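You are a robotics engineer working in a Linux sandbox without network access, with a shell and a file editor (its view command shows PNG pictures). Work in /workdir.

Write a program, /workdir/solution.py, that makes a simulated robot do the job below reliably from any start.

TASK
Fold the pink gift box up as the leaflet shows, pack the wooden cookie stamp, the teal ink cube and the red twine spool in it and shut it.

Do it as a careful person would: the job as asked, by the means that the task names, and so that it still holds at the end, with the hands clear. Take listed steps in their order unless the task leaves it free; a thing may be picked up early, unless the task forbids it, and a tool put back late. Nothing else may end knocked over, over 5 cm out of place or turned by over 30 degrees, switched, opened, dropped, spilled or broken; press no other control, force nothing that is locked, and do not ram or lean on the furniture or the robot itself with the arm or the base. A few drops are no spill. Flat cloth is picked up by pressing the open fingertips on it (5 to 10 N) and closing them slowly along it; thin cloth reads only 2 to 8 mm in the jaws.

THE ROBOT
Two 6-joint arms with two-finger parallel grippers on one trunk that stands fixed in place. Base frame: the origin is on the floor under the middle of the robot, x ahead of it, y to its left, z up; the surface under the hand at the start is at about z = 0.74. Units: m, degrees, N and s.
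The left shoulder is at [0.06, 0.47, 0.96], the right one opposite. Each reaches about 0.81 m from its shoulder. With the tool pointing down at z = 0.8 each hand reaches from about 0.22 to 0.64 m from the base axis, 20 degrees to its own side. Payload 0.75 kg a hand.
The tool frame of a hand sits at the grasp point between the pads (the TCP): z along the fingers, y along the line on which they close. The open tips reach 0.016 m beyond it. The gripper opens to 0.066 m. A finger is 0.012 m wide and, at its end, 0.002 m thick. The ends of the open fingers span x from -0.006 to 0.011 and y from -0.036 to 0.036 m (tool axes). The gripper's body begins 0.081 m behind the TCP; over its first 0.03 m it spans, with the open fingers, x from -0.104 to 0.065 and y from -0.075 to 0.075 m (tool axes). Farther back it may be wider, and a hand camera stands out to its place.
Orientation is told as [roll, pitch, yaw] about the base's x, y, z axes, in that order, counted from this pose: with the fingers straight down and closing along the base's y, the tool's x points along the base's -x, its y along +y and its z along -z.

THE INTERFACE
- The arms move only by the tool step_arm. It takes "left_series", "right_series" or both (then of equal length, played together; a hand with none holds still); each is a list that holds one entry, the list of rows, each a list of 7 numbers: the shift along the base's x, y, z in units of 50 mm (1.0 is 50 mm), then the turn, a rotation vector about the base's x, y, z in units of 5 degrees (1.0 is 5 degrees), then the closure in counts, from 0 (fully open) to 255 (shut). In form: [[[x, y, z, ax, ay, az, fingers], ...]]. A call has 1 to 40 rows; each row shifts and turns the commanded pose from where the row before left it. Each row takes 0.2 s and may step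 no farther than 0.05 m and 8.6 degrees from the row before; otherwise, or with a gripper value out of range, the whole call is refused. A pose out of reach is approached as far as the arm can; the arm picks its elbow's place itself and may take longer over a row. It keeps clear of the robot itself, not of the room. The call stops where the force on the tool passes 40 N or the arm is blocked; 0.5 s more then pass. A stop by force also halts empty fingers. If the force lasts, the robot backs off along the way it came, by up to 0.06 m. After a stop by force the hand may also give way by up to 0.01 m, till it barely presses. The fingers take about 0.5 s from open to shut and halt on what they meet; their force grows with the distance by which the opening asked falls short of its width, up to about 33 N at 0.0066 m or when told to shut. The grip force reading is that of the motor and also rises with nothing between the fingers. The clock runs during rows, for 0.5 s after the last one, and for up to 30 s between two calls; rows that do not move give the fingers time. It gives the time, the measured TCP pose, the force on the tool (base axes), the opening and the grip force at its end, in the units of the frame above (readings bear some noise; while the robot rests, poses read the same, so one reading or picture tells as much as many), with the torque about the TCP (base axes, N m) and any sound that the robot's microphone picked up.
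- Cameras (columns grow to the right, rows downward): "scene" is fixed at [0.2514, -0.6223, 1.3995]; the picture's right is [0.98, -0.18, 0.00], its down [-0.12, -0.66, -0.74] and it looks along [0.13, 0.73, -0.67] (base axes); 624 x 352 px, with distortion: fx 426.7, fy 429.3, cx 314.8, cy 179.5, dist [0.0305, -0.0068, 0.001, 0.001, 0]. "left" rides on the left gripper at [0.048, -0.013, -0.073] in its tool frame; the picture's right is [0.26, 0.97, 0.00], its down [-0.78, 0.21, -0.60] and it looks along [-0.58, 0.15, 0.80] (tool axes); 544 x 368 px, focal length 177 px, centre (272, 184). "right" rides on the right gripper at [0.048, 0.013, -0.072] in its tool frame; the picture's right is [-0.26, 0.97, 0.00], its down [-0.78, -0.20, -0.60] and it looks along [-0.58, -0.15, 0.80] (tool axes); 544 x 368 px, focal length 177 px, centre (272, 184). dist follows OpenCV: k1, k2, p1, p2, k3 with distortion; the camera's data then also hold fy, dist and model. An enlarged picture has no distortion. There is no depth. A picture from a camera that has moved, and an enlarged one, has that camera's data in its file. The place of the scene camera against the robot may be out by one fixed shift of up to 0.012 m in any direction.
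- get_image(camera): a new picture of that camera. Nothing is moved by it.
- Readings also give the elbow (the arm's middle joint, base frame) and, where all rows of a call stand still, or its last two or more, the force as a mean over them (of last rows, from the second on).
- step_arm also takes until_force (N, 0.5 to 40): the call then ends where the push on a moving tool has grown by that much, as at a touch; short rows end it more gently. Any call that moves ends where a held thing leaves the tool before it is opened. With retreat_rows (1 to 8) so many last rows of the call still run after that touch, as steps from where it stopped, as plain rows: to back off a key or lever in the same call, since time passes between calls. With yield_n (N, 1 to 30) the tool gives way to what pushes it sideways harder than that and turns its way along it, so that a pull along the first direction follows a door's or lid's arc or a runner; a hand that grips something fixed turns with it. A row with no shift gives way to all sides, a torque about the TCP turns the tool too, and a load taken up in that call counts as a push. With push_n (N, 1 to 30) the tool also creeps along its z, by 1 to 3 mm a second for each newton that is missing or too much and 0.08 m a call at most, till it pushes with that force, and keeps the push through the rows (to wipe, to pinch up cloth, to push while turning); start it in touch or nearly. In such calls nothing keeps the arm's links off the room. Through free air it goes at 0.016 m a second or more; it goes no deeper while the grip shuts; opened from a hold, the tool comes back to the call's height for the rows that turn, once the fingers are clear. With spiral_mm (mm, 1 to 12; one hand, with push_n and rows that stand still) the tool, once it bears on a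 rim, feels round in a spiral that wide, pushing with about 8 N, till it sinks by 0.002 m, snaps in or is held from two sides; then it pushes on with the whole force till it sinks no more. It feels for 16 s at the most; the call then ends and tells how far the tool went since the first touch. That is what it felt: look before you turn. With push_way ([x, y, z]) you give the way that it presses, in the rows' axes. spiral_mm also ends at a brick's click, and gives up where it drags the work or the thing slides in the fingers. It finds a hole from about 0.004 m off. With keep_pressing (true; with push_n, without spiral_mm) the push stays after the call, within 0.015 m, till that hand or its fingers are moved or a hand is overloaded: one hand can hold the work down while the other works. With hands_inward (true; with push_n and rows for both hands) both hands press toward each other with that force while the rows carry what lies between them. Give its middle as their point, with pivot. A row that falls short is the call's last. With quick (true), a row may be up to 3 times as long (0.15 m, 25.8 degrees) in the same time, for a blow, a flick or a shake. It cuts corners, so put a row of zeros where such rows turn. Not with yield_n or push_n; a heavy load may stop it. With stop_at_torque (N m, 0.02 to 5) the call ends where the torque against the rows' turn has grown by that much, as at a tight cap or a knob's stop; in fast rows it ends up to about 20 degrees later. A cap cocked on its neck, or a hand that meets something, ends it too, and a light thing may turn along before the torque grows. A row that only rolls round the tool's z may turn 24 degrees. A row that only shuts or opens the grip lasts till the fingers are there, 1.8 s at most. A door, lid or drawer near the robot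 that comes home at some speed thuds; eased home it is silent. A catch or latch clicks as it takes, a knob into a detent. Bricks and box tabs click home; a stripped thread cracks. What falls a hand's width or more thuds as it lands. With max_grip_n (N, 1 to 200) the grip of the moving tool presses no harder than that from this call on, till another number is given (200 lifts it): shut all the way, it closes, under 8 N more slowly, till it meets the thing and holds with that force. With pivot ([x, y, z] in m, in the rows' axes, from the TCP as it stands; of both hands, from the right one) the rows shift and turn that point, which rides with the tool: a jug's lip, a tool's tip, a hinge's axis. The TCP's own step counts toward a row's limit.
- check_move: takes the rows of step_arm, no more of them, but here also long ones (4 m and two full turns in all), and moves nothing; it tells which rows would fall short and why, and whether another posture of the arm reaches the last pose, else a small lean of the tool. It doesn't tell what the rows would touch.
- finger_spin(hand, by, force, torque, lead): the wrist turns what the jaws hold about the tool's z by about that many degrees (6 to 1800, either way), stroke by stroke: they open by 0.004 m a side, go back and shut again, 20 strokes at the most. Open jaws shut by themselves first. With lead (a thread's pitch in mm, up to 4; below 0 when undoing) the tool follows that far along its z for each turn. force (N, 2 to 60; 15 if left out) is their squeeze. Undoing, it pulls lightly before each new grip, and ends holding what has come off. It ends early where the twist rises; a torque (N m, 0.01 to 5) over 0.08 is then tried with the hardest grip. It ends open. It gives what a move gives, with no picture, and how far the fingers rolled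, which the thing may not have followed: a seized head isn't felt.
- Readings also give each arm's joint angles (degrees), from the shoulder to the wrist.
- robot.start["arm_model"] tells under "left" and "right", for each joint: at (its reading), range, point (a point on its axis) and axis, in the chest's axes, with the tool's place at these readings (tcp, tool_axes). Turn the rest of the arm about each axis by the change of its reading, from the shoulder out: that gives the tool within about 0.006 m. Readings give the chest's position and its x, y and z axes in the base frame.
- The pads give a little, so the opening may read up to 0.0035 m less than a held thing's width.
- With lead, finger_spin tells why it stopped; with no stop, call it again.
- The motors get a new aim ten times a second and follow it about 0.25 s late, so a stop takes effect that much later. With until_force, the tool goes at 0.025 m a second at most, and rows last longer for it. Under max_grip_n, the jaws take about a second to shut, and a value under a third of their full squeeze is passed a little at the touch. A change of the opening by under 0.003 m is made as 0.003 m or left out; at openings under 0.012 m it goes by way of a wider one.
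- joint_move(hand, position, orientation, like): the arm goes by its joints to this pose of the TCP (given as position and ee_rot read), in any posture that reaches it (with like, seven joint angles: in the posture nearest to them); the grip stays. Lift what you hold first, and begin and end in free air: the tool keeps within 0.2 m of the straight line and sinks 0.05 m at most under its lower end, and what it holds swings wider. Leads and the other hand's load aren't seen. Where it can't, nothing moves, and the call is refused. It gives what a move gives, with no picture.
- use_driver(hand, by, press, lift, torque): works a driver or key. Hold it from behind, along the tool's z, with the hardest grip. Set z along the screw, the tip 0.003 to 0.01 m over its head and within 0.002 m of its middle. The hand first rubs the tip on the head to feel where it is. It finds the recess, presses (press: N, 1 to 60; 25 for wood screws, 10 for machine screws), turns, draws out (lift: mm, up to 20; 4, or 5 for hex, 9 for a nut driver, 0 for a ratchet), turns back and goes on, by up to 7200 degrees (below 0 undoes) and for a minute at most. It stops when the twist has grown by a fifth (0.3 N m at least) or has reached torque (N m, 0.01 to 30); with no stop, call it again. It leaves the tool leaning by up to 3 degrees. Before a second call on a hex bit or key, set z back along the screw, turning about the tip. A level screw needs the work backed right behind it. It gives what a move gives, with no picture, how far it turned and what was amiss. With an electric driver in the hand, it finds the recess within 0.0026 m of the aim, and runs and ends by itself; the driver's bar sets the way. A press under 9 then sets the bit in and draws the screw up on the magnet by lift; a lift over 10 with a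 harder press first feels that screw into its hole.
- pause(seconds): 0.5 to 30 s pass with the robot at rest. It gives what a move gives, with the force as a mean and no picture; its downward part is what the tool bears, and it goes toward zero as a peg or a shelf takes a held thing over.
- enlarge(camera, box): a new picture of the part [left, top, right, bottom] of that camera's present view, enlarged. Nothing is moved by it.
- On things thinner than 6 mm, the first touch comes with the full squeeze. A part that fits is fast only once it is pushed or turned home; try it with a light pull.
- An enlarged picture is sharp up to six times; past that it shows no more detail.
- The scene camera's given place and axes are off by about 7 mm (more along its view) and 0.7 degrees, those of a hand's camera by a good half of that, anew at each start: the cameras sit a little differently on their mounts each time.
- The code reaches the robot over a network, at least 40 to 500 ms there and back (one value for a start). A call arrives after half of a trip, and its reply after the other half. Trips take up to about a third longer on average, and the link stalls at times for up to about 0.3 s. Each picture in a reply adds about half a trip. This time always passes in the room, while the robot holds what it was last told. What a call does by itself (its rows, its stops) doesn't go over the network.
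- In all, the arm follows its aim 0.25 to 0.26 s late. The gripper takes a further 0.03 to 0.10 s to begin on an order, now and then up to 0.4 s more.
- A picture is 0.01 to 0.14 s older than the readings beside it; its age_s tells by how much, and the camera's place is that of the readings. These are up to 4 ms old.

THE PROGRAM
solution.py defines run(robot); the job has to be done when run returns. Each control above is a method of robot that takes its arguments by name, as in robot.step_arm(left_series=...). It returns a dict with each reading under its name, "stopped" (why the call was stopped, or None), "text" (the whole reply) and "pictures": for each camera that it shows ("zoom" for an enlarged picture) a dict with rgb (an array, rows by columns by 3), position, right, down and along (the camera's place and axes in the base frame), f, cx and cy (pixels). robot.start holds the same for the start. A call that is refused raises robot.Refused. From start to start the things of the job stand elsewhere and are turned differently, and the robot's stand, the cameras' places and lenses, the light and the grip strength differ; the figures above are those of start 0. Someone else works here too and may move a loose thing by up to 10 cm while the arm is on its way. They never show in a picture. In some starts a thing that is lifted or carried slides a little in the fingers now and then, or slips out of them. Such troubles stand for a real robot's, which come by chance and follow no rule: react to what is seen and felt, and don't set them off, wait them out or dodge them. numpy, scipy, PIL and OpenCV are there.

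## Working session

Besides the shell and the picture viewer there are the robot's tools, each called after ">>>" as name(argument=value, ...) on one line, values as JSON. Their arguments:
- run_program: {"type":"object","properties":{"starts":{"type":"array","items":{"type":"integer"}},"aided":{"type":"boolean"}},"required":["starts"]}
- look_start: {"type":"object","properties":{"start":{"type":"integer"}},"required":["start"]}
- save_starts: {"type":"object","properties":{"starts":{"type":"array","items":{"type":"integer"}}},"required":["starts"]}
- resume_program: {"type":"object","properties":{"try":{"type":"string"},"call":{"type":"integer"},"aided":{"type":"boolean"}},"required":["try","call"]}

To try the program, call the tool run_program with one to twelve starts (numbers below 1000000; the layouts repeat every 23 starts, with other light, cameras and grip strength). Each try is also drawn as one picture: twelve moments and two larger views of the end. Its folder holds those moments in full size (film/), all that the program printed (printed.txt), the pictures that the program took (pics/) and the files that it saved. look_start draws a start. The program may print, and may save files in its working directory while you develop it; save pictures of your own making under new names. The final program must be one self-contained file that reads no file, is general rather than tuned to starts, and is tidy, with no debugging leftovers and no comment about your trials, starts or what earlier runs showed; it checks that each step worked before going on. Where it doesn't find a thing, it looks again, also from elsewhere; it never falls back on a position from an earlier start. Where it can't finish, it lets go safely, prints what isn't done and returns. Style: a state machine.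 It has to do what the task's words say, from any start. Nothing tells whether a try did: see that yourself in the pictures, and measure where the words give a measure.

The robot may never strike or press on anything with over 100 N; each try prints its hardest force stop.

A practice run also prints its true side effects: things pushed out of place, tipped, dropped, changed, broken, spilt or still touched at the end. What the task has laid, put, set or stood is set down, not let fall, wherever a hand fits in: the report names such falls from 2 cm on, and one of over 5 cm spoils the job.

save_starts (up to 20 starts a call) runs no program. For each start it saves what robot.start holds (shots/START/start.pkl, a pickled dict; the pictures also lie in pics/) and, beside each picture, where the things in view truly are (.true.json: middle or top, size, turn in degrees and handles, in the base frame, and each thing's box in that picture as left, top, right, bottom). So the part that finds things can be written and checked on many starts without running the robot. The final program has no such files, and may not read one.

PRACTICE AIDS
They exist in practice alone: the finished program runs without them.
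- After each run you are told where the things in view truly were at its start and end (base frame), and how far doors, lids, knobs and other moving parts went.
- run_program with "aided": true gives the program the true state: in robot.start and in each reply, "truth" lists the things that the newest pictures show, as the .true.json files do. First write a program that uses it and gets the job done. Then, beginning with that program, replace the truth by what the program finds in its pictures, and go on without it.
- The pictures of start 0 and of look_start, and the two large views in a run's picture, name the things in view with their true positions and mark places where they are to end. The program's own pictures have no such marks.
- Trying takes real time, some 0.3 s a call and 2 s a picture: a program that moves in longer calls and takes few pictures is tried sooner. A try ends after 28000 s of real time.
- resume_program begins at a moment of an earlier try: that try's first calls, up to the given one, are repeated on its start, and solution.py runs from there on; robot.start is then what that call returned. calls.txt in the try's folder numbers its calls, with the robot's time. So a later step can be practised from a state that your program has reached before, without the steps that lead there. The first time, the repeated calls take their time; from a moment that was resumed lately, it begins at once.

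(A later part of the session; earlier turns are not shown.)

```bash
cd /workdir && cat src/d_vision.py
```

```text
class View:
    """A picture with its camera; a hand's view keeps the arm's reading for later correction."""

    def __init__(self, picture, arm=None):
        self.rgb = picture["rgb"].astype(np.float32)
        self.focal = np.array([picture["f"], picture.get("fy", picture["f"])])
        self.centre = np.array([picture["cx"], picture["cy"]]) - 0.5
        self.dist = picture.get("dist", np.zeros(5))
        axes = np.column_stack([picture["right"], picture["down"], picture["along"]])
        self.pose = frame(picture["position"], Rotation.from_matrix(axes).as_matrix())
        self.arm = arm
        if arm:
            self.q = arm.q.copy()
            self.seat = inverse(arm.chain.forward(self.q)) @ self.pose
            self.pose = self.corrected(arm.offset, arm.mount)
        self.white = self.table_colour()
        self.colour = cv2.GaussianBlur(self.rgb, (0, 0), 0.6) / self.white
        red, green, blue = self.colour.transpose(2, 0, 1)
        self.pink = np.clip((red + 0.8 * blue - 1.8 * green) / (red + green + blue + 0.1) / 0.115, -0.15, 1)
        dark = cv2.morphologyEx((red < 0.36).astype(np.uint8), cv2.MORPH_OPEN, np.ones((5, 5)))
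        self.blind = cv2.dilate(cv2.morphologyEx(dark, cv2.MORPH_CLOSE, np.ones((11, 11))), np.ones((7, 7)))

    def table_colour(self):
        pixels = self.rgb[::4, ::4].reshape(-1, 3) + 1
        red, green, blue = pixels.T
        pale = (green > 90) & (red < 1.18 * green) & (red > 0.95 * green) & (blue > 0.76 * green) & (red < 252)
        return np.median(pixels[pale], 0) if pale.sum() > 200 else np.array([195, 184, 166], np.float32)

    def corrected(self, offset, mount):
        seat = frame(self.seat[:3, 3] + mount[:3], rotation(mount[3:]) @ self.seat[:3, :3])
        return self.arm.chain.forward(self.q + offset) @ seat

    def project(self, points, pose=None):
        """Pixels of points in the base frame."""
        pose = self.pose if pose is None else pose
        local = (points - pose[:3, 3]) @ pose[:3, :3]
        flat = local[..., :2] / np.maximum(local[..., 2:], 1e-3)
        r2 = np.minimum((flat ** 2).sum(-1, keepdims=True), 2.0)
        return self.centre + self.focal * flat * (1 + self.dist[0] * r2 + self.dist[1] * r2 ** 2)

    def sample(self, image, pixels, outside=0.0):
        return map_coordinates(image, [pixels[..., 1], pixels[..., 0]], np.float32, order=1, cval=outside)

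    def shows(self, pixels):
        return self.sample(self.blind, pixels, 1) < 0.5


def units(vectors):
    return vectors / (np.linalg.norm(vectors, axis=-1, keepdims=True) + 1e-12)


def dots(a, b):
    return (a * b).sum(-1)


def first_hits(carton, eye, points):
    """How far beyond each point the line of sight through it first meets the box."""
    shares = np.full(len(points), np.inf)
    for name, (normals, distances) in BORDERS.items():
        back = inverse(carton.panel(name))
        start, way = apply(back, eye), (points - eye) @ back[:3, :3].T
        share = -start[2] / (way[:, 2] + 1e-12)
        inside = ((start[:2] + share[:, None] * way[:, :2]) @ normals.T - distances).max(1) < 0
        shares = np.where(inside & (share > 0), np.minimum(share, shares), shares)
    return (shares - 1) * np.linalg.norm(points - eye, axis=1)


class Rims:
    """The borders at which a view should show the box's pink ending: against the room, or at the pale cut edge."""

    def __init__(self, view, carton, pose=None, names=PANELS):
        self.view, pose = view, view.pose if pose is None else pose
        eye, chosen = pose[:3, 3], np.isin(RIM_PANELS, [list(PANELS).index(name) for name in names])
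        self.panels, self.local, cut = RIM_PANELS[chosen], RIM_POINTS[chosen], RIM_CUT[chosen]
        axes = np.array([carton.panel(name)[:3, :3] for name in PANELS])[self.panels]
        points, normals, faces = self.points(carton), dots(axes, RIM_NORMALS[chosen, None]), axes[..., 2]
        sight, tangents = units(eye - points), cross(faces, normals)
        across = units(cross(sight, tangents))
        across *= np.sign(dots(across, normals))[:, None]
        shift = np.where(cut[:, None], np.sign(dots(faces, sight))[:, None] * faces, across) * CARD / 2
        points = points + shift
        depth = (points - eye) @ pose[:3, 2]
        pixel = depth[:, None] / view.focal[0]
        strip = cut * (dots(normals, sight) > 0) * np.abs(dots(faces, across)) * CARD
        rays = np.concatenate([points, points - 2 * pixel * across, points + (2.5 * pixel + strip[:, None]) * across])
        here, inside, outside = first_hits(carton, eye, rays).reshape(3, -1)
        pixels = view.project(points, pose)
        along = view.project(points + 1e-4 * tangents, pose) - pixels
        out = units(along[:, ::-1] * [1, -1])
        out *= np.sign(dots(view.project(points + 1e-4 * across, pose) - pixels, out))[:, None]
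        good = (depth > 0.03) & (here > -0.004) & np.isfinite(inside) & view.shows(pixels)
        good &= np.isinf(outside) | (strip > 1.3 * pixel[:, 0])
        self.local = self.local + dots(axes.transpose(0, 2, 1), shift[:, None])
        self.pixels, self.out, self.across = pixels, out, across
        self.keep(good)

    def keep(self, chosen):
        for name in ("panels", "local", "pixels", "out", "across"):
            setattr(self, name, getattr(self, name)[chosen])

    def points(self, carton):
        frames = np.array([carton.panel(name) for name in PANELS])[self.panels]
        return dots(frames[:, :3, :3], self.local[:, None]) + frames[:, :3, 3]

    def drops(self, reach):
        """Pixel offsets across the borders, and how much the pink falls off at each."""
        steps = np.arange(-reach - 2.5, reach + 2.6, 0.5)
        line = self.pixels[:, None] + self.out[:, None] * steps[:, None]
        pink = self.view.sample(self.view.pink, line)
        return steps[3:-3], (pink[:, :-6] - pink[:, 6:]) * self.view.shows(line[:, 3:-3])

    def support(self, reach=1.5):
        """For each point, from 0 to 1, how well the picture bears it out."""
        steps, drops = self.drops(reach)
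        return np.clip(drops[:, np.abs(steps) <= reach].max(1) / 0.4, 0, 1)

    def snap(self, reach):
        """Move the pixels to the borders that the picture shows nearby, and drop those without one."""
        steps, drops = self.drops(reach)
        rows = np.arange(len(drops))[:, None]
        best = 2 + (np.minimum(drops, 0.6) * np.exp(-(steps / (2 * reach)) ** 2))[:, 2:-2].argmax(1)
        near = np.clip(best[:, None] + np.arange(-4, 5), 0, len(steps) - 1)
        peak = drops[rows, near].max(1)
        weights = np.maximum(drops[rows, near] - 0.4 * peak[:, None], 1e-6)
        self.pixels = self.pixels + self.out * (dots(weights, steps[near]) / weights.sum(1))[:, None]
        self.keep(peak > 0.25)
        return self

    def misses(self, carton, pose):
        return dots(self.view.project(self.points(carton), pose) - self.pixels, self.out)


def robust_fit(residuals, start, spread, scale, rounds=6, prior=None):
    """Gauss-Newton with outlier weights and a prior of the given spread."""
    x = np.array(start, float)
    prior = x.copy() if prior is None else prior
    for _ in range(rounds):
        miss = residuals(x)
        jac = np.column_stack([(residuals(x + 1e-5 * e) - miss) / 1e-5 for e in np.eye(len(x))])
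        weight = 1 / (1 + (miss / scale) ** 2) / scale ** 2
        normal = jac.T @ (jac * weight[:, None]) + np.diag(1 / spread ** 2)
        x -= np.linalg.solve(normal, jac.T @ (weight * miss) + (x - prior) / spread ** 2)
    return x


def drifted(pose, drift):
    return frame(pose[:3, 3] + drift[:3], rotation(drift[3:]) @ pose[:3, :3])


def lock_on(view, carton):
    """The borders of the flat blank in one view, found by letting its camera drift toward them."""
    drift = np.zeros(6)
    for reach in (24, 14, 7, 3):
        rims = Rims(view, carton, drifted(view.pose, drift)).snap(reach)
        if len(rims.pixels) < 25:
            return None
        drift = robust_fit(lambda x: rims.misses(carton, drifted(view.pose, x)), drift,
                           np.r_[[0.004] * 3, [0.03] * 3], max(0.5, reach / 4), 4, np.zeros(6))
    return rims if np.median(np.abs(rims.misses(carton, drifted(view.pose, drift)))) < 0.5 else None


def calibrate(arms, found, place):
    """Fit joint offsets, camera mounts and the blank's place to its borders in many views; gives place and misfit."""
    slot = {arm: 3 + 13 * k for k, arm in enumerate(arms)}
    x = np.concatenate([place] + [np.r_[arm.offset, arm.mount, 0] for arm in arms])
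    prior = np.r_[place, np.zeros(13 * len(arms))]
    per_arm = np.r_[np.radians([0.5, 0.5, 0.5, 2, 2, 2]), [0.004] * 3, np.radians([0.4] * 3), 0.5]
    spread = np.concatenate([[0.05, 0.05, 0.2]] + [per_arm] * len(arms))

    def misses(x):
        blank, own = Carton(x[:3]), {arm: x[first:] for arm, first in slot.items()}
        return np.concatenate([rims.misses(blank, rims.view.corrected(*own[rims.view.arm][:12].reshape(2, 6)))
                               + own[rims.view.arm][12] for rims in found])

    for scale in (8, 2, 0.8):
        x = robust_fit(misses, x, spread, scale, 3, prior)
    for arm, first in slot.items():
        offset, arm.mount = x[first:first + 12].reshape(2, 6)
        arm.aim, arm.offset = arm.aim + offset - arm.offset, offset
    return x[:3], np.median(np.abs(misses(x)))


def sweep(views, carton, names, span, spin, step):
    """The place, within a span (m) and a spin (degrees), at which the pink in some views suits the box best."""
    shifts, yaws = np.arange(-span, span + 1e-6, step), np.arange(-spin, spin + 1e-6, 300 * step)
    grid = np.array(list(product(shifts, shifts, [0])))
    scores = np.zeros((len(yaws), len(grid)))
    for view in views:
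        unblind, view.blind = view.blind, 0 * view.blind
        rims = Rims(view, carton, names=names)
        view.blind = unblind
        rims.keep(slice(None, None, 3))
        points, evidence = rims.points(carton) - carton.base[:3, 3], np.where(view.blind, 0, view.pink - 0.45)
        for k, yaw in enumerate(yaws):
            for s in (1, -1):
                probes = (points - s * 0.7 * step * rims.across) @ turn(Z, yaw).T + carton.base[:3, 3]
                scores[k] += s * view.sample(evidence, view.project(probes + grid[:, None])).sum(1)
    k, best = np.unravel_index(scores.argmax(), scores.shape)
    return Carton(carton.place + [*grid[best, :2], np.radians(yaws[k])], carton.angles)


def scan(views, carton, name, angles, names):
    """The box with one crease at that of some angles which the borders of the named panels bear out best."""
    def score(angle):
        bent = carton.bent({name: angle})
        return sum((Rims(view, bent, names=names).support(2) - 0.45).sum() for view in views)

    expected = carton.angles[name]
    return carton.bent({name: max(angles, key=lambda angle: score(angle) - abs(angle - expected) / 30)})


def refine(views, carton, names, reaches):
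    """Fit the place and the angles of the named panels to their borders; each camera may be a little off."""
    free = [name for name in names if name != "base"]
    prior = np.r_[carton.place, [carton.angles[name] for name in free], np.zeros(3 * len(views))]
    spread = np.r_[0.004, 0.004, 0.03, [PLAY.get(name.split()[-1], 1.5) for name in free], [0.0002] * 3 * len(views)]

    def state(x):
        poses = [frame(drift) @ view.pose for view, drift in zip(views, x[3 + len(free):].reshape(-1, 3))]
        return Carton(x[:3], carton.angles | dict(zip(free, x[3:]))), poses

    def misses(x):
        box, poses = state(x)
        return np.concatenate([rims.misses(box, pose) for rims, pose in zip(found, poses)])

    x = prior
    for reach in reaches:
        box, poses = state(x)
        found = [Rims(view, box, pose, names).snap(reach) for view, pose in zip(views, poses)]
        x = robust_fit(misses, x, spread, max(0.7, reach / 3), 3, prior)
    return state(x)[0]


PLAY = {"outer": 0.7, "top": 0.3, "inner": 0.3, "lid": 0.7}


def agreement(views, carton, names=PANELS):
    """The share of the named panels' borders that the views bear out, and how many points they could show."""
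    support = np.concatenate([Rims(view, carton, names=names).support(2) for view in views])
    return support.sum() / max(len(support), 1), len(support)
```

```bash
cd /workdir && cat src/e_motion.py
```

```text
class Trouble(Exception):
    """A step did not work."""


class Stance(NamedTuple):
    """Where a hand's fingertips are to be, its opening, and the force that it puts on the work."""
    pose: np.ndarray
    gap: float
    push: np.ndarray = np.zeros(3)


class Course(list):
    """Stances in their order, with the stages that they make up as attributes."""

    def __init__(self, **stages):
        super().__init__(stance for stage in stages.values() for stance in stage)
        vars(self).update(stages)


def closure(gap):
    return 255 * (1 - np.clip(gap / OPEN_GAP, 0, 1))


def finger_size(depth):
    """Half the width, and the thickness, of a finger so many millimetres from its end."""
    return 6 + 24 * min(depth / 52, 1), 2 + 25 * min(depth / 52, 1)


def hand_balls():
    """Balls that fill a shut hand: centre in the tip frame, radius, and the way in which they open."""
    balls = []
    for depth, s, k in product((10, 20, 32, 46, 64, 84), (1, -1), (-1, 0, 1)):
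        width, thickness = finger_size(depth)
        balls.append((k * (width - thickness / 2), s * thickness / 2, -depth, thickness / 2, s))
    balls += [(x, y, -114, 18, 0) for x, y in product((-15, 11), (-59, -30, 0, 30, 59))]
    balls += [(x, y, z, 16, 0) for x, y, z in product((-91, -65), (-10, 10), (-112, -135))]
    balls += [(47, y, -108, 17, 0) for y in (-14, 14)] + [(0, 0, z, 36, 0) for z in (-150, -185, -216)]
    return np.array(balls) * [MM, MM, MM, MM, 0.5]


HAND_BALLS = hand_balls()
ARM_RADII = np.r_[HAND_BALLS[:, 3], [0.033] * 5]


def arm_balls(arm, q, gap):
    pose, joints, _ = arm.chain.links(q)
    forearm = joints[4] + np.linspace(0.15, 0.9, 5)[:, None] * (joints[2] - joints[4])
    return np.vstack([apply(pose, HAND_BALLS[:, :3] + gap * HAND_BALLS[:, 4:] * Y), forearm])


def room_left(centres, carton, touched=()):
    """Distance of points from the box's panels, but for those to be touched."""
    room = np.ones(centres.shape[:-1])
    for name in PANELS if carton else ():
        if name not in touched:
            beyond, height = carton.beside(name, centres)
            room = np.minimum(room, np.hypot(np.maximum(beyond, 0), height) - CARD / 2)
    return room


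class Body:
    """Both arms and the cameras."""

    def __init__(self, robot):
        self.robot = robot
        self.arms = {side: Arm(robot.start, side) for side in SIDES}
        self.left, self.right = self.arms["left"], self.arms["right"]
        self.clicks = 0
        self.blocks = []                       # frames and half sizes of the things to keep clear of

    def call(self, name, **arguments):
        reply = getattr(self.robot, name)(**arguments)
        self.clicks += str(reply.get("heard")).count("click")
        if "left_position" in reply:
            for arm in self.arms.values():
                arm.read(reply)
        return reply

    def look(self, camera):
        return View(self.call("get_image", camera=camera)["pictures"][camera], self.arms.get(camera))

    def trace(self, courses, speed):
        """Joint angles, closure and force for each row and arm, on straight lines through the stances."""
        paths = {arm: [] for arm in courses}
        last = {arm: Stance(arm.target, OPEN_GAP * (1 - arm.grip / 255), arm.push) for arm in courses}
        for stances in zip(*courses.values()):
            count = 1
            for arm, new in zip(courses, stances):
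                distance, angle = apart(last[arm].pose, new.pose)
                count = max(count, distance / (0.2 * speed), angle / 6.5, abs(new.gap - last[arm].gap) / 0.022)
            count = int(np.ceil(count - 1e-6))
            for arm, new in zip(courses, stances):
                old, q = last[arm], paths[arm][-1][0] if paths[arm] else arm.aim
                for share in np.arange(1, count + 1) / count:
                    q, miss = arm.chain.solve(blend(old.pose, new.pose, share), q)
                    if miss > 0.002:
                        raise Trouble(f"the {arm.side} hand does not reach {np.round(new.pose[:3, 3], 3)}")
                    gap, push = old.gap + share * (new.gap - old.gap), old.push + share * (new.push - old.push)
                    paths[arm].append((q, closure(gap), push))
                last[arm] = new
        return paths

    def play(self, paths, expect=None, **options):
        """Run joint paths, given by arm. An expected stop ends them and is told by True; a flap that leaves the
        fingers is passed over, and any other stop is trouble."""
        first, length = 0, max(len(path) for path in paths.values())
        while first < length:
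            rows = range(first, min(first + 40, length))
            idle = {arm: (arm.aim, arm.push) for arm in self.arms.values() if arm not in paths}
            series = {arm.side + "_series": [[arm.row(*path[min(k, len(path) - 1)]) for k in rows]]
                      for arm, path in paths.items()}
            reply = self.call("step_arm", **series, **options)
            stopped, first = reply["stopped"], rows.stop
            if "out of reach" in reply["text"] and not stopped:
                for arm in paths:
                    arm.restart(1.0)
                raise Trouble("a hand fell short of its way")
            if stopped:
                for arm in paths:
                    arm.restart(0.45)
                for arm, (aim, push) in idle.items():
                    arm.restart(1.0)
                    self.play({arm: [(aim, arm.grip, share * push) for share in (0.5, 1)]})
                if expect and expect in stopped:
                    return True
                if "left the tool" not in stopped:
                    raise Trouble("a hand was stopped on its way")
                first = rows.start + max(int(re.search(r"row (\d+)|$", stopped)[1] or 0) - 1, 1)
        return False

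    def swing(self, arm, aim):
        """Go by the joints, which alone gets the wrist safely through its straight posture."""
        arm.row(aim, arm.grip, np.zeros(3))
        arm.astray = False
        goal = arm.command @ frame(-TIP)
        angles = Rotation.from_matrix(goal[:3, :3] @ DOWN).as_euler("xyz", degrees=True)
        self.call("joint_move", hand=arm.side, position=goal[:3, 3].tolist(), orientation=angles.tolist(),
                  like=np.insert(np.degrees(aim - arm.offset), 2, 0).tolist())

    def go(self, courses, speed, **options):
        return self.play(self.trace(courses, speed), **options)

    def move(self, arm, poses, speed=0.1, gap=None, push=(0, 0, 0), **options):
        gap = OPEN_GAP * (1 - arm.grip / 255) if gap is None else gap
        return self.go({arm: [Stance(pose, gap, np.array(push, float)) for pose in poses]}, speed, **options)

    def follow(self, arm, stances, speed, lever=1.2, **options):
        """Go through stances at work that gives way together with the hand that holds it; gives how far it has."""
        holder = self.other(arm)
        origin, shift = holder.pose[:3, 3], np.eye(4)
        for stance in stances:
            self.go({arm: [stance._replace(pose=shift @ stance.pose)]}, speed, **options)
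            shift = frame(lever * (holder.pose[:3, 3] - origin) * [1, 1, 0])
        return shift

    def other(self, arm):
        return self.left if arm is self.right else self.right

    def clearances(self, arm, path, gaps, carton, touched=()):
        """For each set of joint angles, the room around the arm; the fingertips may come down to the table."""
        other = self.other(arm)
        centres = np.array([arm_balls(arm, q, gap) for q, gap in zip(path, gaps)])
        between = cdist(centres.reshape(-1, 3), arm_balls(other, other.aim, other.gap)) - ARM_RADII
        between = between.min(1).reshape(len(path), -1) - 0.012
        over_table = np.where(ARM_RADII > 0.01, centres[..., 2] - TABLE, 1)
        as_read = np.array([arm_balls(arm, q - arm.offset, OPEN_GAP) for q in path])
        stand = np.maximum(as_read[..., 0] - STAND[0], as_read[..., 2] - STAND[1]) - GUARD
        blocks = [(np.abs(apply(inverse(place), centres)) - half).max(-1) for place, half in self.blocks]
        rooms = [room_left(centres, carton, touched), between, over_table, stand, *blocks]
        return (np.minimum.reduce(rooms) - ARM_RADII).min(1)

    def choose(self, arm, courses, carton, touched=(), still=None):
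        """Of some courses, the one that leaves the arm most at ease, and its first joint angles.
        The box lies still for so many stances."""
        rated = sorted(((*arm.chain.postures([s.pose for s in course]), course) for course in courses),
                       key=lambda entry: entry[0])
        best = (np.inf, None, None)
        for cost, path, course in rated:
            if cost >= best[0]:
                break
            room = self.clearances(arm, path, [s.gap for s in course], carton, touched)[:still].min()
            best = min(best, (cost + discomfort([room / 0.01]), path[0], course), key=lambda entry: entry[0])
        self.cost = best[0]
        return best[2], arm.chain.solve(best[2][0].pose, best[1])[0]

    def route(self, arm, goal, gap, carton):
        """Joint angles, one set a row, of a way through free air to the goal's joint angles."""
        def lifted(q, height):
            here = arm.chain.forward(q)
            return arm.chain.solve(frame(height * Z) @ here @ frame([0, 0, -height / 3]), q)[0]

        def rows(corners):
            path = [corners[0]]
            for a, b in zip(corners, corners[1:]):
                frames = [arm.chain.forward(a + s * (b - a)) for s in np.linspace(0, 1, 7)]
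                distance, angle = 6 * np.max([apart(*pair) for pair in zip(frames, frames[1:])], 0)
                count = int(np.ceil(max(distance / 0.035, angle / 7, np.degrees(np.abs(b - a).max()) / 10)))
                path += [a + (b - a) * (k + 1) / count for k in range(count)]
            return path

        rest = arm.chain.postures([arm.rest_pose])[1][0]
        heights = sorted(product((0, 0.06, 0.14), repeat=2), key=sum)
        best = (-1, None)
        for via, (first, last) in product(([], [rest]), heights):
            path = rows([arm.aim, lifted(arm.aim, first), *via, lifted(goal, last), goal]) + [goal]
            room = self.clearances(arm, path, [gap] * len(path), carton)
            above = [apply(arm.chain.forward(q), [0, 0, 0])[2] - TABLE for q in path]
            room = np.minimum(room, above)
            best = max(best, (room.min() - min(0.015, room[0], room[-1]), path), key=lambda pair: pair[0])
            if best[0] > -0.002:
                break
        return best[1][1:]

    def travel(self, arm, courses, carton, touched=(), still=None):
        """Go through free air to the beginning of the best of some courses, and give that course."""
        course, goal = self.choose(arm, courses, carton, touched, still)
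        if apart(arm.chain.forward(goal), course[0].pose)[0] > 0.002:
            raise Trouble(f"the {arm.side} hand does not reach {np.round(course[0].pose[:3, 3], 3)}")
        path = self.route(arm, goal, max(course[0].gap, arm.gap), carton)
        straight = [k for k, q in enumerate(path) if abs(q[4]) < np.radians(14)]
        rows = [(q, closure(course[0].gap), np.zeros(3)) for q in path]
        if arm.astray and not straight:
            straight = [len(path) - 1]
        if straight:
            beyond = min(straight[-1] + 1, len(path) - 1)
            self.play({arm: rows[:straight[0]]})
            self.swing(arm, path[beyond])
            rows = rows[beyond:]
        self.play({arm: rows})
        return course

    def park(self, arm, carton):
        self.travel(arm, [[Stance(arm.rest_pose, OPEN_GAP)]], carton)

    def press(self, arm, force, rows=3):
        """Bear on whatever the fingertips touch with this force."""
        shares = np.arange(1, rows + 1) / rows
        return self.play({arm: [(arm.aim, arm.grip, arm.push + s * (force - arm.push)) for s in shares]})

    def squeeze(self, arm, gap, rows=4, **options):
        """Open or shut the fingers where the hand is."""
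        return self.play({arm: [(arm.aim, closure(gap), arm.push)] * rows}, **options)

    def settle(self, arm, within=0.0008, tries=3):
        """In free air, close in on the last target."""
        for _ in range(tries):
            if not within < apart(arm.pose, arm.target)[0] < 0.02:
                break
            lack = arm.aim - arm.offset - arm.q
            arm.learn_sag(0.7)
            arm.sense = np.where(np.abs(lack) > np.radians(0.12), np.sign(lack), arm.sense)
            self.play({arm: [(arm.aim, arm.grip, arm.push)] * 2})
```

```bash
cd /workdir && sed -n 1,270p src/f_moves.py
```

```text
def leaning(heading, lean):
    """Direction from the fingertips to the wrist."""
    return turn(Z, heading) @ turn(Y, lean) @ Z


def hand_at(place, point, wrist, closing, finger=0.0):
    """Tip frame for a point (mm) and directions in a frame; finger is that point's offset on the closing line."""
    axes = tool_axes(-np.asarray(wrist, float), np.asarray(closing, float))
    return place @ frame(np.asarray(point, float) * MM, axes) @ frame([0, -finger, 0])


def raised(pose, height):
    return frame(height * Z) @ pose


def pinching(carton, name, along, hand, lean, gap, x, height=0.0):
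    """One fingertip stands on the card at a flap's crease, the other lies outward of it."""
    height += 1.5 + 2 * np.sin(np.radians(max(-lean, 0)))
    return Stance(hand_at(carton.crease(name), (x, along, height), leaning(0, lean), hand * X, -hand * gap / 2), gap)


def backed(pose, distance):
    return pose @ frame([0, 0, -distance])


def pinch_courses(carton, name, length, along, roll):
    x = max(length * np.cos(np.radians(carton.angles[name])) - 63.3, -5)
    for hand in (1, -1):
        steps = [(2, x, 45), (2, x + 3, 25), (2, x + 1, 5), (2, x, 5), (2, x, 0), (-roll / 2, x, 0), (-roll, x, 0)]
        yield [pinching(carton, name, along, hand, lean, OPEN_GAP, x, height) for lean, x, height in steps]


def pinch_up(body, carton, name, length, along, roll):
    """Lift a flap a little: the outer fingertip pinches its edge, and the hand rolls in about the inner one."""
    arm, crease, load = body.left, carton.crease(name), -24 * Z
    course = body.travel(arm, pinch_courses(carton, name, length, along, roll), carton, list(PANELS))
    hand = np.sign(course[0].pose[:3, 1] @ crease[:3, 0])
    body.go({arm: course[1:3]}, 0.08)
    body.go({arm: course[3:4]}, 0.1)
    body.settle(arm)
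    body.go({arm: course[4:5]}, 0.02)
    body.press(arm, load)
    body.squeeze(arm, 0, 6, max_grip_n=6)
    gap = arm.gap
    x = (apply(inverse(crease), arm.pose[:3, 3])[0] - gap / 2) / MM
    rolling = [pinching(carton, name, along, hand, -lean, gap, x).pose for lean in (0, 2, *np.linspace(4, roll, 6))]
    body.move(arm, rolling, 0.05, push=load)
    body.call("pause", seconds=3)
    held = arm.gap > 0.04
    body.move(arm, rolling[-2:-5:-1], 0.05, push=load / 3)
    body.squeeze(arm, OPEN_GAP, 3)
    body.move(arm, [raised(arm.target, 0.003), pinching(carton, name, along, hand, 0, OPEN_GAP, x + 4, 45).pose])
    return held


def front_stance(carton, tip, lean, skew, hand, gap, push=np.zeros(3)):
    """A hand over the front wall, with its outer fingertip at a point (mm) and a force in the crease's frame."""
    crease = carton.crease("front")
    pose = hand_at(crease, np.add(tip, (0, -26, 0)), turn(Y, lean) @ turn(X, skew) @ Z, hand * slope(-lean), hand * max(gap, CARD) / 2)
    return Stance(pose, gap, crease[:3, :3] @ push)


FRONT_HANDS = list(product((0, 14, -14, 26, -26), (1, -1)))
FRONT_PANELS = ["front", "base", "left front ear", "right front ear"]


def erect_courses(carton):
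    """The fingers get around the creased front wall, grip it and turn it past upright."""
    rest = np.radians(carton.angles["front"])
    for hand in FRONT_HANDS:
        def under(x, z):
            return front_stance(carton, (x, 0, z), 45, *hand, 0.03)

        def gripping(angle, gap=0.0, radius=41):
            return front_stance(carton, turn(Y, -angle) @ [radius, 0, -1.5 - gap / 2 / MM], 90 - angle, *hand, gap)

        yield Course(start=[under(85, 50)], near=[under(68, 6)],
                     grip=[under(61 * (np.cos(rest) - np.sin(rest)) + 9, 6), gripping(45)],
                     turn=[gripping(angle) for angle in np.linspace(56, 115, 6)],
                     back=[gripping(angle) for angle in np.linspace(102, 66, 4)],
                     leave=[gripping(66, 0.03, radius) for radius in (41, 90)])


def over_courses(carton, radius=55):
    """One fingertip gets behind the raised front wall and pushes it far over; its ears give way at last."""
    rest = min(carton.angles["front"], 82)
    for hand in FRONT_HANDS:
        def pushing(angle, force=0.0, off=0.0):
            lean = np.interp(angle, (90, 160), (8, 19))
            tip = turn(Y, -angle) @ [radius, 0, -1.5]
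            if angle < 90 - lean:
                tip = turn(Y, -angle) @ [62.7, 0, -1.5] - (62.7 - radius) * leaning(0, lean)
            return front_stance(carton, tip + off * X, lean, *hand, 0.03 + off * MM, force * slope(angle + 90))

        first = pushing(rest, off=12)
        yield Course(start=[first._replace(pose=raised(first.pose, 0.04))], near=[first],
                     push=[pushing(angle, (angle - rest) / 12) for angle in np.linspace(rest, 140, 7)],
                     force=[pushing(angle, force) for angle, force in ((150, 8), (155, 10), (159, 11), (162, 12))],
                     back=[*(pushing(angle) for angle in (145, 125, 105, 88)), pushing(85, off=10)],
                     leave=[first._replace(pose=raised(pushing(85, off=12).pose, 0.04))])


def flap_courses(carton, side):
    """The open fingertips come down on a flat side."""
    s = sign_of(side)
    for heading, lean, x, hand in product((90, 70, 50, 110), (30, 20), (0, 14), (1, -1)):
        pose = hand_at(carton.base, (x, s * 182, 3), leaning(s * heading, lean), hand * turn(Z, s * heading) @ Y)
        yield [Stance(raised(pose, height), OPEN_GAP) for height in (0.04, 0.006, 0)]


def hold_down(body, carton, side, force=18):
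    arm = body.arms[side]
    course = body.travel(arm, flap_courses(carton, side), carton, side_panels_of(side)[:3])
    body.go({arm: course[1:2]}, 0.1)
    body.go({arm: course[2:]}, 0.02)
    body.press(arm, -force * Z)


def hand_axes(heading, lean, roll):
    """Tool axes for a hand that leans toward a heading; at no roll the fingers close in the plane of the lean."""
    return turn(Z, heading) @ turn(Y, lean) @ turn(Z, roll - 90) @ DOWN


FINGER_EDGES = np.array([(*(finger_size(depth) * turn(Z, angle)[:2, 0]), -depth)
                         for depth in range(0, 60, 2) for angle in range(0, 360, 30)]) * MM


def against(carton, name, point, axes):
    """The shut hand's tip frame over a point (mm) of a flap, with the fingers just touching its outer face."""
    flap = carton.flap(name)
    pose = frame(apply(flap, np.array([*point, 0]) * MM), carton.base[:3, :3] @ axes)
    beyond, height = carton.beside(name, apply(pose, FINGER_EDGES))
    return frame(-flap[:3, 2] * (height[beyond < 0].max() + CARD / 2)) @ pose


def sign_of(side):
    return 1 if side == "left" else -1


def ear_courses(carton, side, end, top=152):
    """The shut fingertips get behind an ear, low down, swing it in (to the ninth stance) and let it come back."""
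    name, s = f"{side} {end} ear", sign_of(side)
    point = (45, -15 * np.sign(carton.crease(name)[2, 1]))
    angles = [*np.linspace(carton.angles[name], top, 7), top - 25, top - 55]
    shares = np.clip(np.array(angles) / top, 0, 1)
    states = [carton.bent({name: angle, end: (1 - k) * carton.angles[end] + k * 92}) for angle, k in zip(angles, shares)]
    choices = {"back": ((62, 75), (110, 128, 146), (32, 40, 48), (24, 36)),
               "front": ((110, 140), (72, 90), (8, 20, 32), (30, 42))}[end]
    for h0, h1, l0, l1, roll, twist in product(*choices, (0, 180), (0, 35, -35)):
        poses = [against(state, name, point, hand_axes(s * (h0 + k * (h1 - h0)), l0 + k * (l1 - l0), roll + twist))
                 for state, k in zip(states, shares)]
        first, last = (frame(-0.012 * states[k].flap(name)[:3, 2]) @ poses[k] for k in (0, -1))
        yield [Stance(pose, 0) for pose in (backed(first, 0.05), first, *poses, backed(last, 0.05))]


def grip_courses(carton, side, along):
    """The fingers come down on the front wall, one on each side."""
    s = sign_of(side)
    for lean in (20, 30):
        pose = hand_at(carton.flap("front"), (33, -s * along, 0), turn(Z, -s * lean) @ X, -s * Z)
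        yield [Stance(backed(pose, 0.06), 0.04), Stance(pose, 0.04)]


def slope(angle):
    """Direction in a crease's frame, so many degrees up from outward."""
    return turn(Y, -angle) @ X


def on_inner(outer, curl, radius, off=1.5):
    """A point (mm, in the outer wall's crease frame) over the inner wall, for two angles of the rolled side."""
    inner = outer + curl
    return 63.1 * slope(outer) + 6.6 * slope(outer + curl / 2) + radius * slope(inner) + off * slope(inner - 90)


def side_stance(carton, side, tip, lean, gap, finger, hand, twist=0):
    """A hand that leans outward over a side, its lower (-1) or upper (1) fingertip at a point."""
    crease, s = carton.crease(side + " outer"), sign_of(side)
    return Stance(hand_at(crease, tip + [0, 14 * s, 0], turn(X, -8 * s) @ leaning(0, lean),
                          hand * turn(Z, twist) @ slope(-lean), -hand * finger * gap / 2), gap)


def curl_courses(carton, side, lean=45, overlap=22):
    """The lower finger slips under a side's raised edge (third stance), then curls the side up and inward."""
    def lifting(outer, curl):
        if outer + curl < 90 - lean:
            return on_inner(outer, curl, 61) - overlap * leaning(0, lean)
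        return on_inner(outer, curl, 61 - overlap, 2.5)

    shapes = [(12, 6), (22, 13), (32, 21), (45, 31), (60, 42), (76, 53), (90, 66)]
    tips = np.array([(152, 0, 60), (144, 0, 18), *(lifting(*shape) for shape in shapes)])
    for hand in (1, -1):
        yield [side_stance(carton, side, tip, lean, OPEN_GAP, -1, hand) for tip in tips]


def roll_courses(carton, side, radius=42):
    """The upper fingertip folds the inner wall over, the lower one backs the outer wall, and they close on both.
    Closing while the hand leans inward keeps the tabs off the floor; leaning further drives them into their slots."""
    outer, curl = carton.angles[side + " outer"], carton.angles[side + " top"] + carton.angles[side + " inner"]
    for first_lean, twist, hand in product((30, 22), (0, 7, -7), (1, -1)):
        def pushing(outer, curl, off=3):
            return side_stance(carton, side, on_inner(outer, curl, radius, off), first_lean, OPEN_GAP, 1, hand, twist)

        def pinching(curl, lean):
            tip = on_inner(90, curl, radius)
            gap = max((2 - tip[0]) / np.cos(np.radians(lean)), ([-1, 0, 64] - tip) @ slope(-lean))
            return side_stance(carton, side, tip, lean, gap * MM, 1, hand, twist)

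        first = pushing(outer, curl, 22)
        yield Course(
            start=[first._replace(pose=backed(first.pose, 0.05))], near=[first],
            push=[pushing(*shape) for shape in np.linspace((outer, curl), (90, 85), 6)],
            fold=[pinching(*shape) for shape in np.linspace((100, first_lean), (145, -12), 6)],
            close=[pinching(*shape) for shape in np.linspace((155, -12), (180, -8), 4)],
            seat=[pinching(180, lean) for lean in (-4, -17)])


def wing_courses(carton, top=144):
    """The stances, stage by stage, in which the left hand raises the back wall by the lifted wing."""
    def swung(angle, straighten=0):
        keys = (0, 45, 70, 105, 135)
        lid, wing = np.interp(angle, keys, (0, 0, 0, 0, -3)), np.interp(angle, keys, (45, 30, 19, 6, 0))
        return carton.bent({"back": angle, "lid": lid, "left wing": -straighten if straighten else wing})

    resting = carton.bent({"back": 78, "lid": 0, "left wing": -3})
    for skew, hand in product((-18, -9, 0), (1, -1)):
        def under(x, z):
            return Stance(hand_at(carton.crease("left wing"), (x, -12, z), leaning(1.1 * skew, 45),
                                  hand * leaning(1.1 * skew, -45), -hand * 0.015), 0.03)

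        def holding(state, out=0.0, gap=0.0):
            pose = hand_at(state.flap("left wing"), (36, -12, 0), turn(Z, skew) @ X, hand * Z)
            return Stance(backed(pose, out), gap)

        yield Course(
            start=[under(80, 50)], down=[under(64, 3)], grip=[under(44, 2), holding(swung(0))],
            swing=[holding(swung(angle)) for angle in np.linspace(9, top, 15)],
            back=[holding(swung(*shape)) for shape in ((130, 4), (115, 10), (100, 16), (85, 20))],
            rest=[holding(resting)], leave=[holding(resting, out, 0.04) for out in (0, 0.04)])


def raise_back_wall(body, carton):
    arm = body.left
    course = body.travel(arm, wing_courses(carton), carton, ["left wing", "lid", "tuck", "back"], 19)
    body.go({arm: course.down}, 0.08)
    body.go({arm: course.grip}, 0.04, max_grip_n=30)
    body.squeeze(arm, 0, 5)
    if arm.gap < 0.0012:
        body.go({arm: course.grip[:1] + course.down + course.start}, 0.06)
        return False
    body.go({arm: course.swing}, 0.06)
    body.call("pause", seconds=5)
    body.go({arm: course.back}, 0.06)
    body.call("pause", seconds=2)
    body.go({arm: course.rest}, 0.06)
    body.squeeze(arm, 0.04, 3)
    body.go({arm: course.leave}, 0.1)
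    return True


def erect_front_wall(body, carton):
    arm = body.left
    course = approach(body, arm, erect_courses(carton), carton, FRONT_PANELS)
    body.go({arm: course.grip}, 0.04, max_grip_n=200)
    body.squeeze(arm, 0, 4)
    body.go({arm: course.turn}, 0.04)
    body.call("pause", seconds=3)
    body.go({arm: course.back}, 0.04)
    body.go({arm: course.leave}, 0.08)
```

```bash
cd /workdir && sed -n 271,530p src/f_moves.py
```

```text
def overbend_front_wall(body, carton):
    """Fold the front wall so far over that it springs back to upright."""
    arm = body.left
    course = approach(body, arm, over_courses(carton), carton, FRONT_PANELS)
    body.go({arm: course.push}, 0.04)
    for stance in course.force:
        body.go({arm: [stance]}, 0.02)
        body.call("pause", seconds=2)
        if np.linalg.norm(arm.force) > 28:
            break
    body.call("pause", seconds=5)
    body.go({arm: course.back + course.leave}, 0.06)


def drag_courses(carton, places):
    """The upright fingertips come down on the flat left side (third stance) and take the box through some places."""
    for heading in (0, 180):
        poses = [hand_at(lying(*place), (0, 138, 3), Z, turn(Z, heading) @ X) for place in (carton.place, *places)]
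        yield [Stance(pose, OPEN_GAP) for pose in (raised(poses[0], 0.04), raised(poses[0], 0.006), *poses)]


def drag(body, carton, places, force=22):
    arm = body.left
    course = body.travel(arm, drag_courses(carton, places), carton, side_panels_of("left")[:3], 3)
    body.go({arm: course[1:2]}, 0.1)
    body.settle(arm)
    body.go({arm: course[2:3]}, 0.02)
    body.press(arm, -force * Z)
    stances = []
    for old, new in zip(course[2:], course[3:]):
        way = (new.pose - old.pose)[:3, 3]
        push = -force * Z + 0.45 * force * way / max(np.linalg.norm(way), 0.005)
        stances += [Stance(blend(old.pose, new.pose, share), OPEN_GAP, push) for share in (0.05, 1)]
    body.go({arm: stances}, 0.05)
    body.press(arm, -force * Z)
    body.move(arm, [raised(arm.target, 0.003), raised(arm.target, 0.04)])


def push_ear(body, arm, carton, side, end, top=156):
    course = body.travel(arm, ear_courses(carton, side, end, top), carton, [f"{side} {end} ear"])
    body.go({arm: course[1:2]}, 0.08)
    body.settle(arm)
    body.go({arm: course[2:9]}, 0.04)
    body.call("pause", seconds=4)
    body.go({arm: course[9:]}, 0.04)


def lid_courses(carton, side, height):
    """The fingers reach over a wing, one on each face, as far as the lid."""
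    s = sign_of(side)
    for pitch, hand in product((10, 22), (1, -1)):
        pose = hand_at(carton.flap("lid"), (height, s * 55, 0), turn(Z, -s * pitch) @ Y * s, hand * Z)
        yield [Stance(backed(pose, 0.1), 0.05), Stance(pose, 0.05)]


def carry_courses(carton, places):
    """The fingers come down over the tuck, grip the lid, draw it upright and slide the box through some places."""
    stops = [carton.place]
    for place in places:
        stops += list(np.linspace(stops[-1], place, int(abs(place[2] - stops[-1][2]) / 0.4) + 2)[1:])
    leant = apply(inverse(carton.base) @ carton.flap("lid"), [0.12, 0, 0])[0] / MM
    for lean, hand in product((0, 22, 45, -22), (1, -1)):
        def holding(place, x, z, gap=0.0, out=0.0):
            pose = hand_at(lying(*place), (x, 1.2 * lean, z), leaning(90, lean), hand * X)
            return Stance(backed(pose, out), gap)

        yield Course(start=[holding(stops[0], leant, 153, OPEN_GAP, 0.1)], down=[holding(stops[0], leant, 153, OPEN_GAP)],
                     upright=[holding(stops[0], 68, 153, 0.012)],
                     carry=[*(holding(stop, 70, 156) for stop in stops), holding(stops[-1], 70, 153)],
                     leave=[holding(stops[-1], leant, 153, OPEN_GAP, out) for out in (0, 0.1)])


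def carry(body, carton, places):
    arm = body.left
    course = body.travel(arm, carry_courses(carton, places), carton, ["lid", "tuck", "left wing", "right wing"], 2)
    body.go({arm: course.down}, 0.08)
    body.go({arm: course.upright}, 0.04)
    body.settle(arm)
    body.squeeze(arm, 0, 6, max_grip_n=30)
    body.go({arm: course.carry}, 0.06)
    body.squeeze(arm, 0.012, 3)
    body.go({arm: course.leave}, 0.1)


class Hold:
    """A hand that grips a panel of the box and keeps it down."""

    def __init__(self, body, arm, carton, panel):
        self.body, self.arm, self.carton, self.panel = body, arm, carton, panel
        self.grasp = inverse(carton.panel(panel)) @ arm.target

    def pose(self, carton):
        return carton.panel(self.panel) @ self.grasp

    def take(self, poses, force=0, speed=0.05):
        self.body.move(self.arm, poses, speed, gap=0, push=-force * Z)

    def shift(self, old, new, force):
        """Slide the box over the table from one place to another, and bear down on it again."""
        grasp = inverse(lying(*old)) @ self.arm.target
        self.body.press(self.arm, -1 * Z)
        self.take([lying(*place) @ grasp for place in np.linspace(old, new, 5)[1:]], 1)
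        self.body.press(self.arm, -force * Z)

    def let_go(self, way):
        self.body.press(self.arm, 0 * Z)
        self.body.squeeze(self.arm, 0.04, 3)
        self.body.move(self.arm, [backed(self.arm.target, way)])


def grip_lid(body, carton, side, force, height=48):
    """The right hand grips the lid from one side and bears down along it."""
    arm = body.right
    course = body.travel(arm, lid_courses(carton, side, height), carton, ["lid", side + " wing"])
    body.go({arm: course[1:]}, 0.06)
    body.settle(arm)
    body.squeeze(arm, 0, 7, max_grip_n=30)
    body.press(arm, -force * carton.flap("back")[:3, 0])
    return Hold(body, arm, carton, "lid")


def pull_upright(hold, carton):
    angles = np.linspace((carton.angles["back"], carton.angles["lid"]), (95, -5), 4)
    hold.take([hold.pose(carton.bent({"back": back, "lid": lid})) for back, lid in angles], 12, 0.03)


def side_panels_of(side):
    return [f"{side} {name}" for name in ("outer", "top", "inner", "front ear", "back ear")]


def curl_side(body, hold, carton, side):
    """The holding hand tips the box so that a side's edge rises; the left hand gets under it and curls it up."""
    arm, s = body.left, sign_of(side)
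    course = body.travel(arm, curl_courses(carton, side), carton, side_panels_of(side))
    level, pivot = hold.arm.target, carton.base @ frame([0, -s * 0.0933, 0])
    hold.take([pivot @ frame(axes=turn(X, s * 10)) @ inverse(pivot) @ level], 0, 0.03)
    body.go({arm: course[1:2]}, 0.06)
    body.settle(arm)
    body.go({arm: course[2:3]}, 0.04)
    hold.take([level], 12, 0.03)
    body.go({arm: course[3:]}, 0.04)
    body.call("pause", seconds=4)
    body.go({arm: course[5:-1][::-1]}, 0.05)
    body.move(arm, [frame(carton.base[:3, 1] * s * 0.04 + 0.03 * Z) @ arm.target])


def roll_side(body, carton, side):
    """Fold a side's inner wall over the ears and pinch it home; tells whether its tabs clicked."""
    arm, clicks = body.left, body.clicks
    course = body.travel(arm, roll_courses(carton, side), carton, side_panels_of(side))
    body.go({arm: course.near}, 0.06)
    body.settle(arm)
    body.go({arm: course.push + course.fold}, 0.04, max_grip_n=200)
    body.go({arm: course.close}, 0.03)
    for force in (8, 14, 20):
        body.squeeze(arm, 0, 4)
        body.go({arm: [course.seat[1]._replace(gap=0, push=-force * Z)]}, 0.02)
        if body.clicks >= clicks + 2:
            break
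        body.press(arm, 0 * Z)
        body.go({arm: course.seat[:1]}, 0.03)
    body.press(arm, 0 * Z)
    body.squeeze(arm, 0.035, 3)
    body.move(arm, [course.seat[0].pose, backed(course.seat[0].pose, 0.08)], 0.08)
    return body.clicks > clicks


def rounding(angle, radius, off=0.0):
    """Where (mm, in a crease's frame) a fingertip pushes a flap of the lid, which gives way a little."""
    return turn(Y, -angle) @ [radius, 0, -2.5 - off] + [0, 0, 4 * np.sin(np.radians(max(angle, 0)))]


def round_courses(carton, name, skews, closing, radius=42):
    """One fingertip gets behind a flap of the lid and takes it round, while the other stays behind the lid."""
    crease, rest = carton.crease(name), carton.angles[name]
    for skew, hand in product(skews, (1, -1)):
        def leading(angle, off=0.0, behind=7):
            tip = rounding(angle, radius, off)
            gap = max(tip[2] + behind, 0) * MM
            return Stance(hand_at(crease, tip, turn(Z, skew) @ X, hand * Z, hand * gap / 2), gap)

        first, last = leading(rest, 16), leading(0.45 * closing[-1], 0, 14)
        yield Course(
            start=[first._replace(pose=backed(first.pose, 0.05))], near=[first],
            push=[leading(angle) for angle in np.linspace(rest, 90, 7)],
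            close=[leading(angle, 0, 2) for angle in closing],
            release=[*(leading(angle, 0, 3) for angle in closing[-2::-1]), leading(90, 0, 8), last],
            leave=[last._replace(pose=backed(last.pose, 0.06))])


def approach(body, arm, courses, carton, touched, still=None):
    """Bring a hand exactly to the near stance of the best of some courses, and give that course."""
    course = body.travel(arm, courses, carton, touched, still)
    body.go({arm: course.near}, 0.08)
    body.settle(arm)
    return course


def bend_tuck(body, carton):
    """Crease the tuck no further than leaves it spring to press on the front wall."""
    arm = body.left
    course = approach(body, arm, round_courses(carton, "tuck", (0, 25, -25), (105, 120)), carton, ["tuck", "lid"], 10)
    body.follow(arm, [course.push[k] for k in (1, 1, 2, 2, 2, 3, 3, 4, 5, 6)] + course.close, 0.04, max_grip_n=200)
    body.call("pause", seconds=4)
    body.go({arm: course.release + course.leave}, 0.06)


def flatten_wing(body, arm, carton, side):
    """Pinch a wing flat on the lid and keep hold of both; gives the course for letting go."""
    name, skews = side + " wing", -sign_of(side) * np.array([0, 15, 30, 45])
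    courses = round_courses(carton, name, skews, (105, 120, 135, 150, 165, 178))
    course = approach(body, arm, courses, carton, [name, "lid"], 10)
    body.go({arm: course.push + course.close}, 0.04, max_grip_n=200)
    body.squeeze(arm, 0, 4)
    body.press(body.other(arm), 0 * Z)
    return course


def shut_courses(carton, radius=38):
    """One fingertip takes the tuck round till the wings stop it. The fingers grip the corner between lid and tuck
    and swing it down till the tuck is in; then the one on the lid presses it home."""
    rest = carton.angles["lid"]
    for steep, sideways, hand in product((38, 46), (0, 20, -20), (1, -1)):
        def leaned(place, tip, steep, offset):
            wrist = turn(slope(90 - steep), sideways) @ slope(-steep)
            return hand_at(place, tip, wrist, hand * slope(90 - steep), hand * offset)

        def leading(angle, off=0.0):
            tip = rounding(angle, radius, off)
            gap = np.clip((tip[2] + 9) * MM / np.cos(np.radians(steep)), 0, OPEN_GAP)
            return Stance(leaned(carton.crease("tuck"), tip, steep, gap / 2), gap)

        corner = turn(Y, -115) @ [radius, 0, -1.5]
        width = (corner[2] + 1.5) / np.cos(np.radians(steep))
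        spot = [115, 0, 0] + corner - width * slope(90 - steep)

        def cornering(lid, steep=steep, gap=0.0, force=0.0):
            pose = leaned(carton.bent({"lid": lid}).flap("lid"), spot, steep, -(gap or width * MM) / 2)
            return Stance(pose, gap, -force * Z)

        first, last = leading(carton.angles["tuck"], 14), cornering(90, 90, OPEN_GAP)
        yield Course(
            start=[first._replace(pose=backed(first.pose, 0.05))], near=[first],
            push=[*(leading(angle) for angle in np.linspace(carton.angles["tuck"], 100, 4)),
                  cornering(rest, gap=width * MM + 0.003)],
            swing=[cornering(lid, force=4) for lid in np.linspace(rest, 65, 7)],
            press=[cornering(67, steep + 10, width * MM + 0.01), cornering(71, steep + 28, OPEN_GAP),
                   cornering(79, 85, OPEN_GAP), last],
            leave=[last._replace(pose=raised(last.pose, 0.06))])
```

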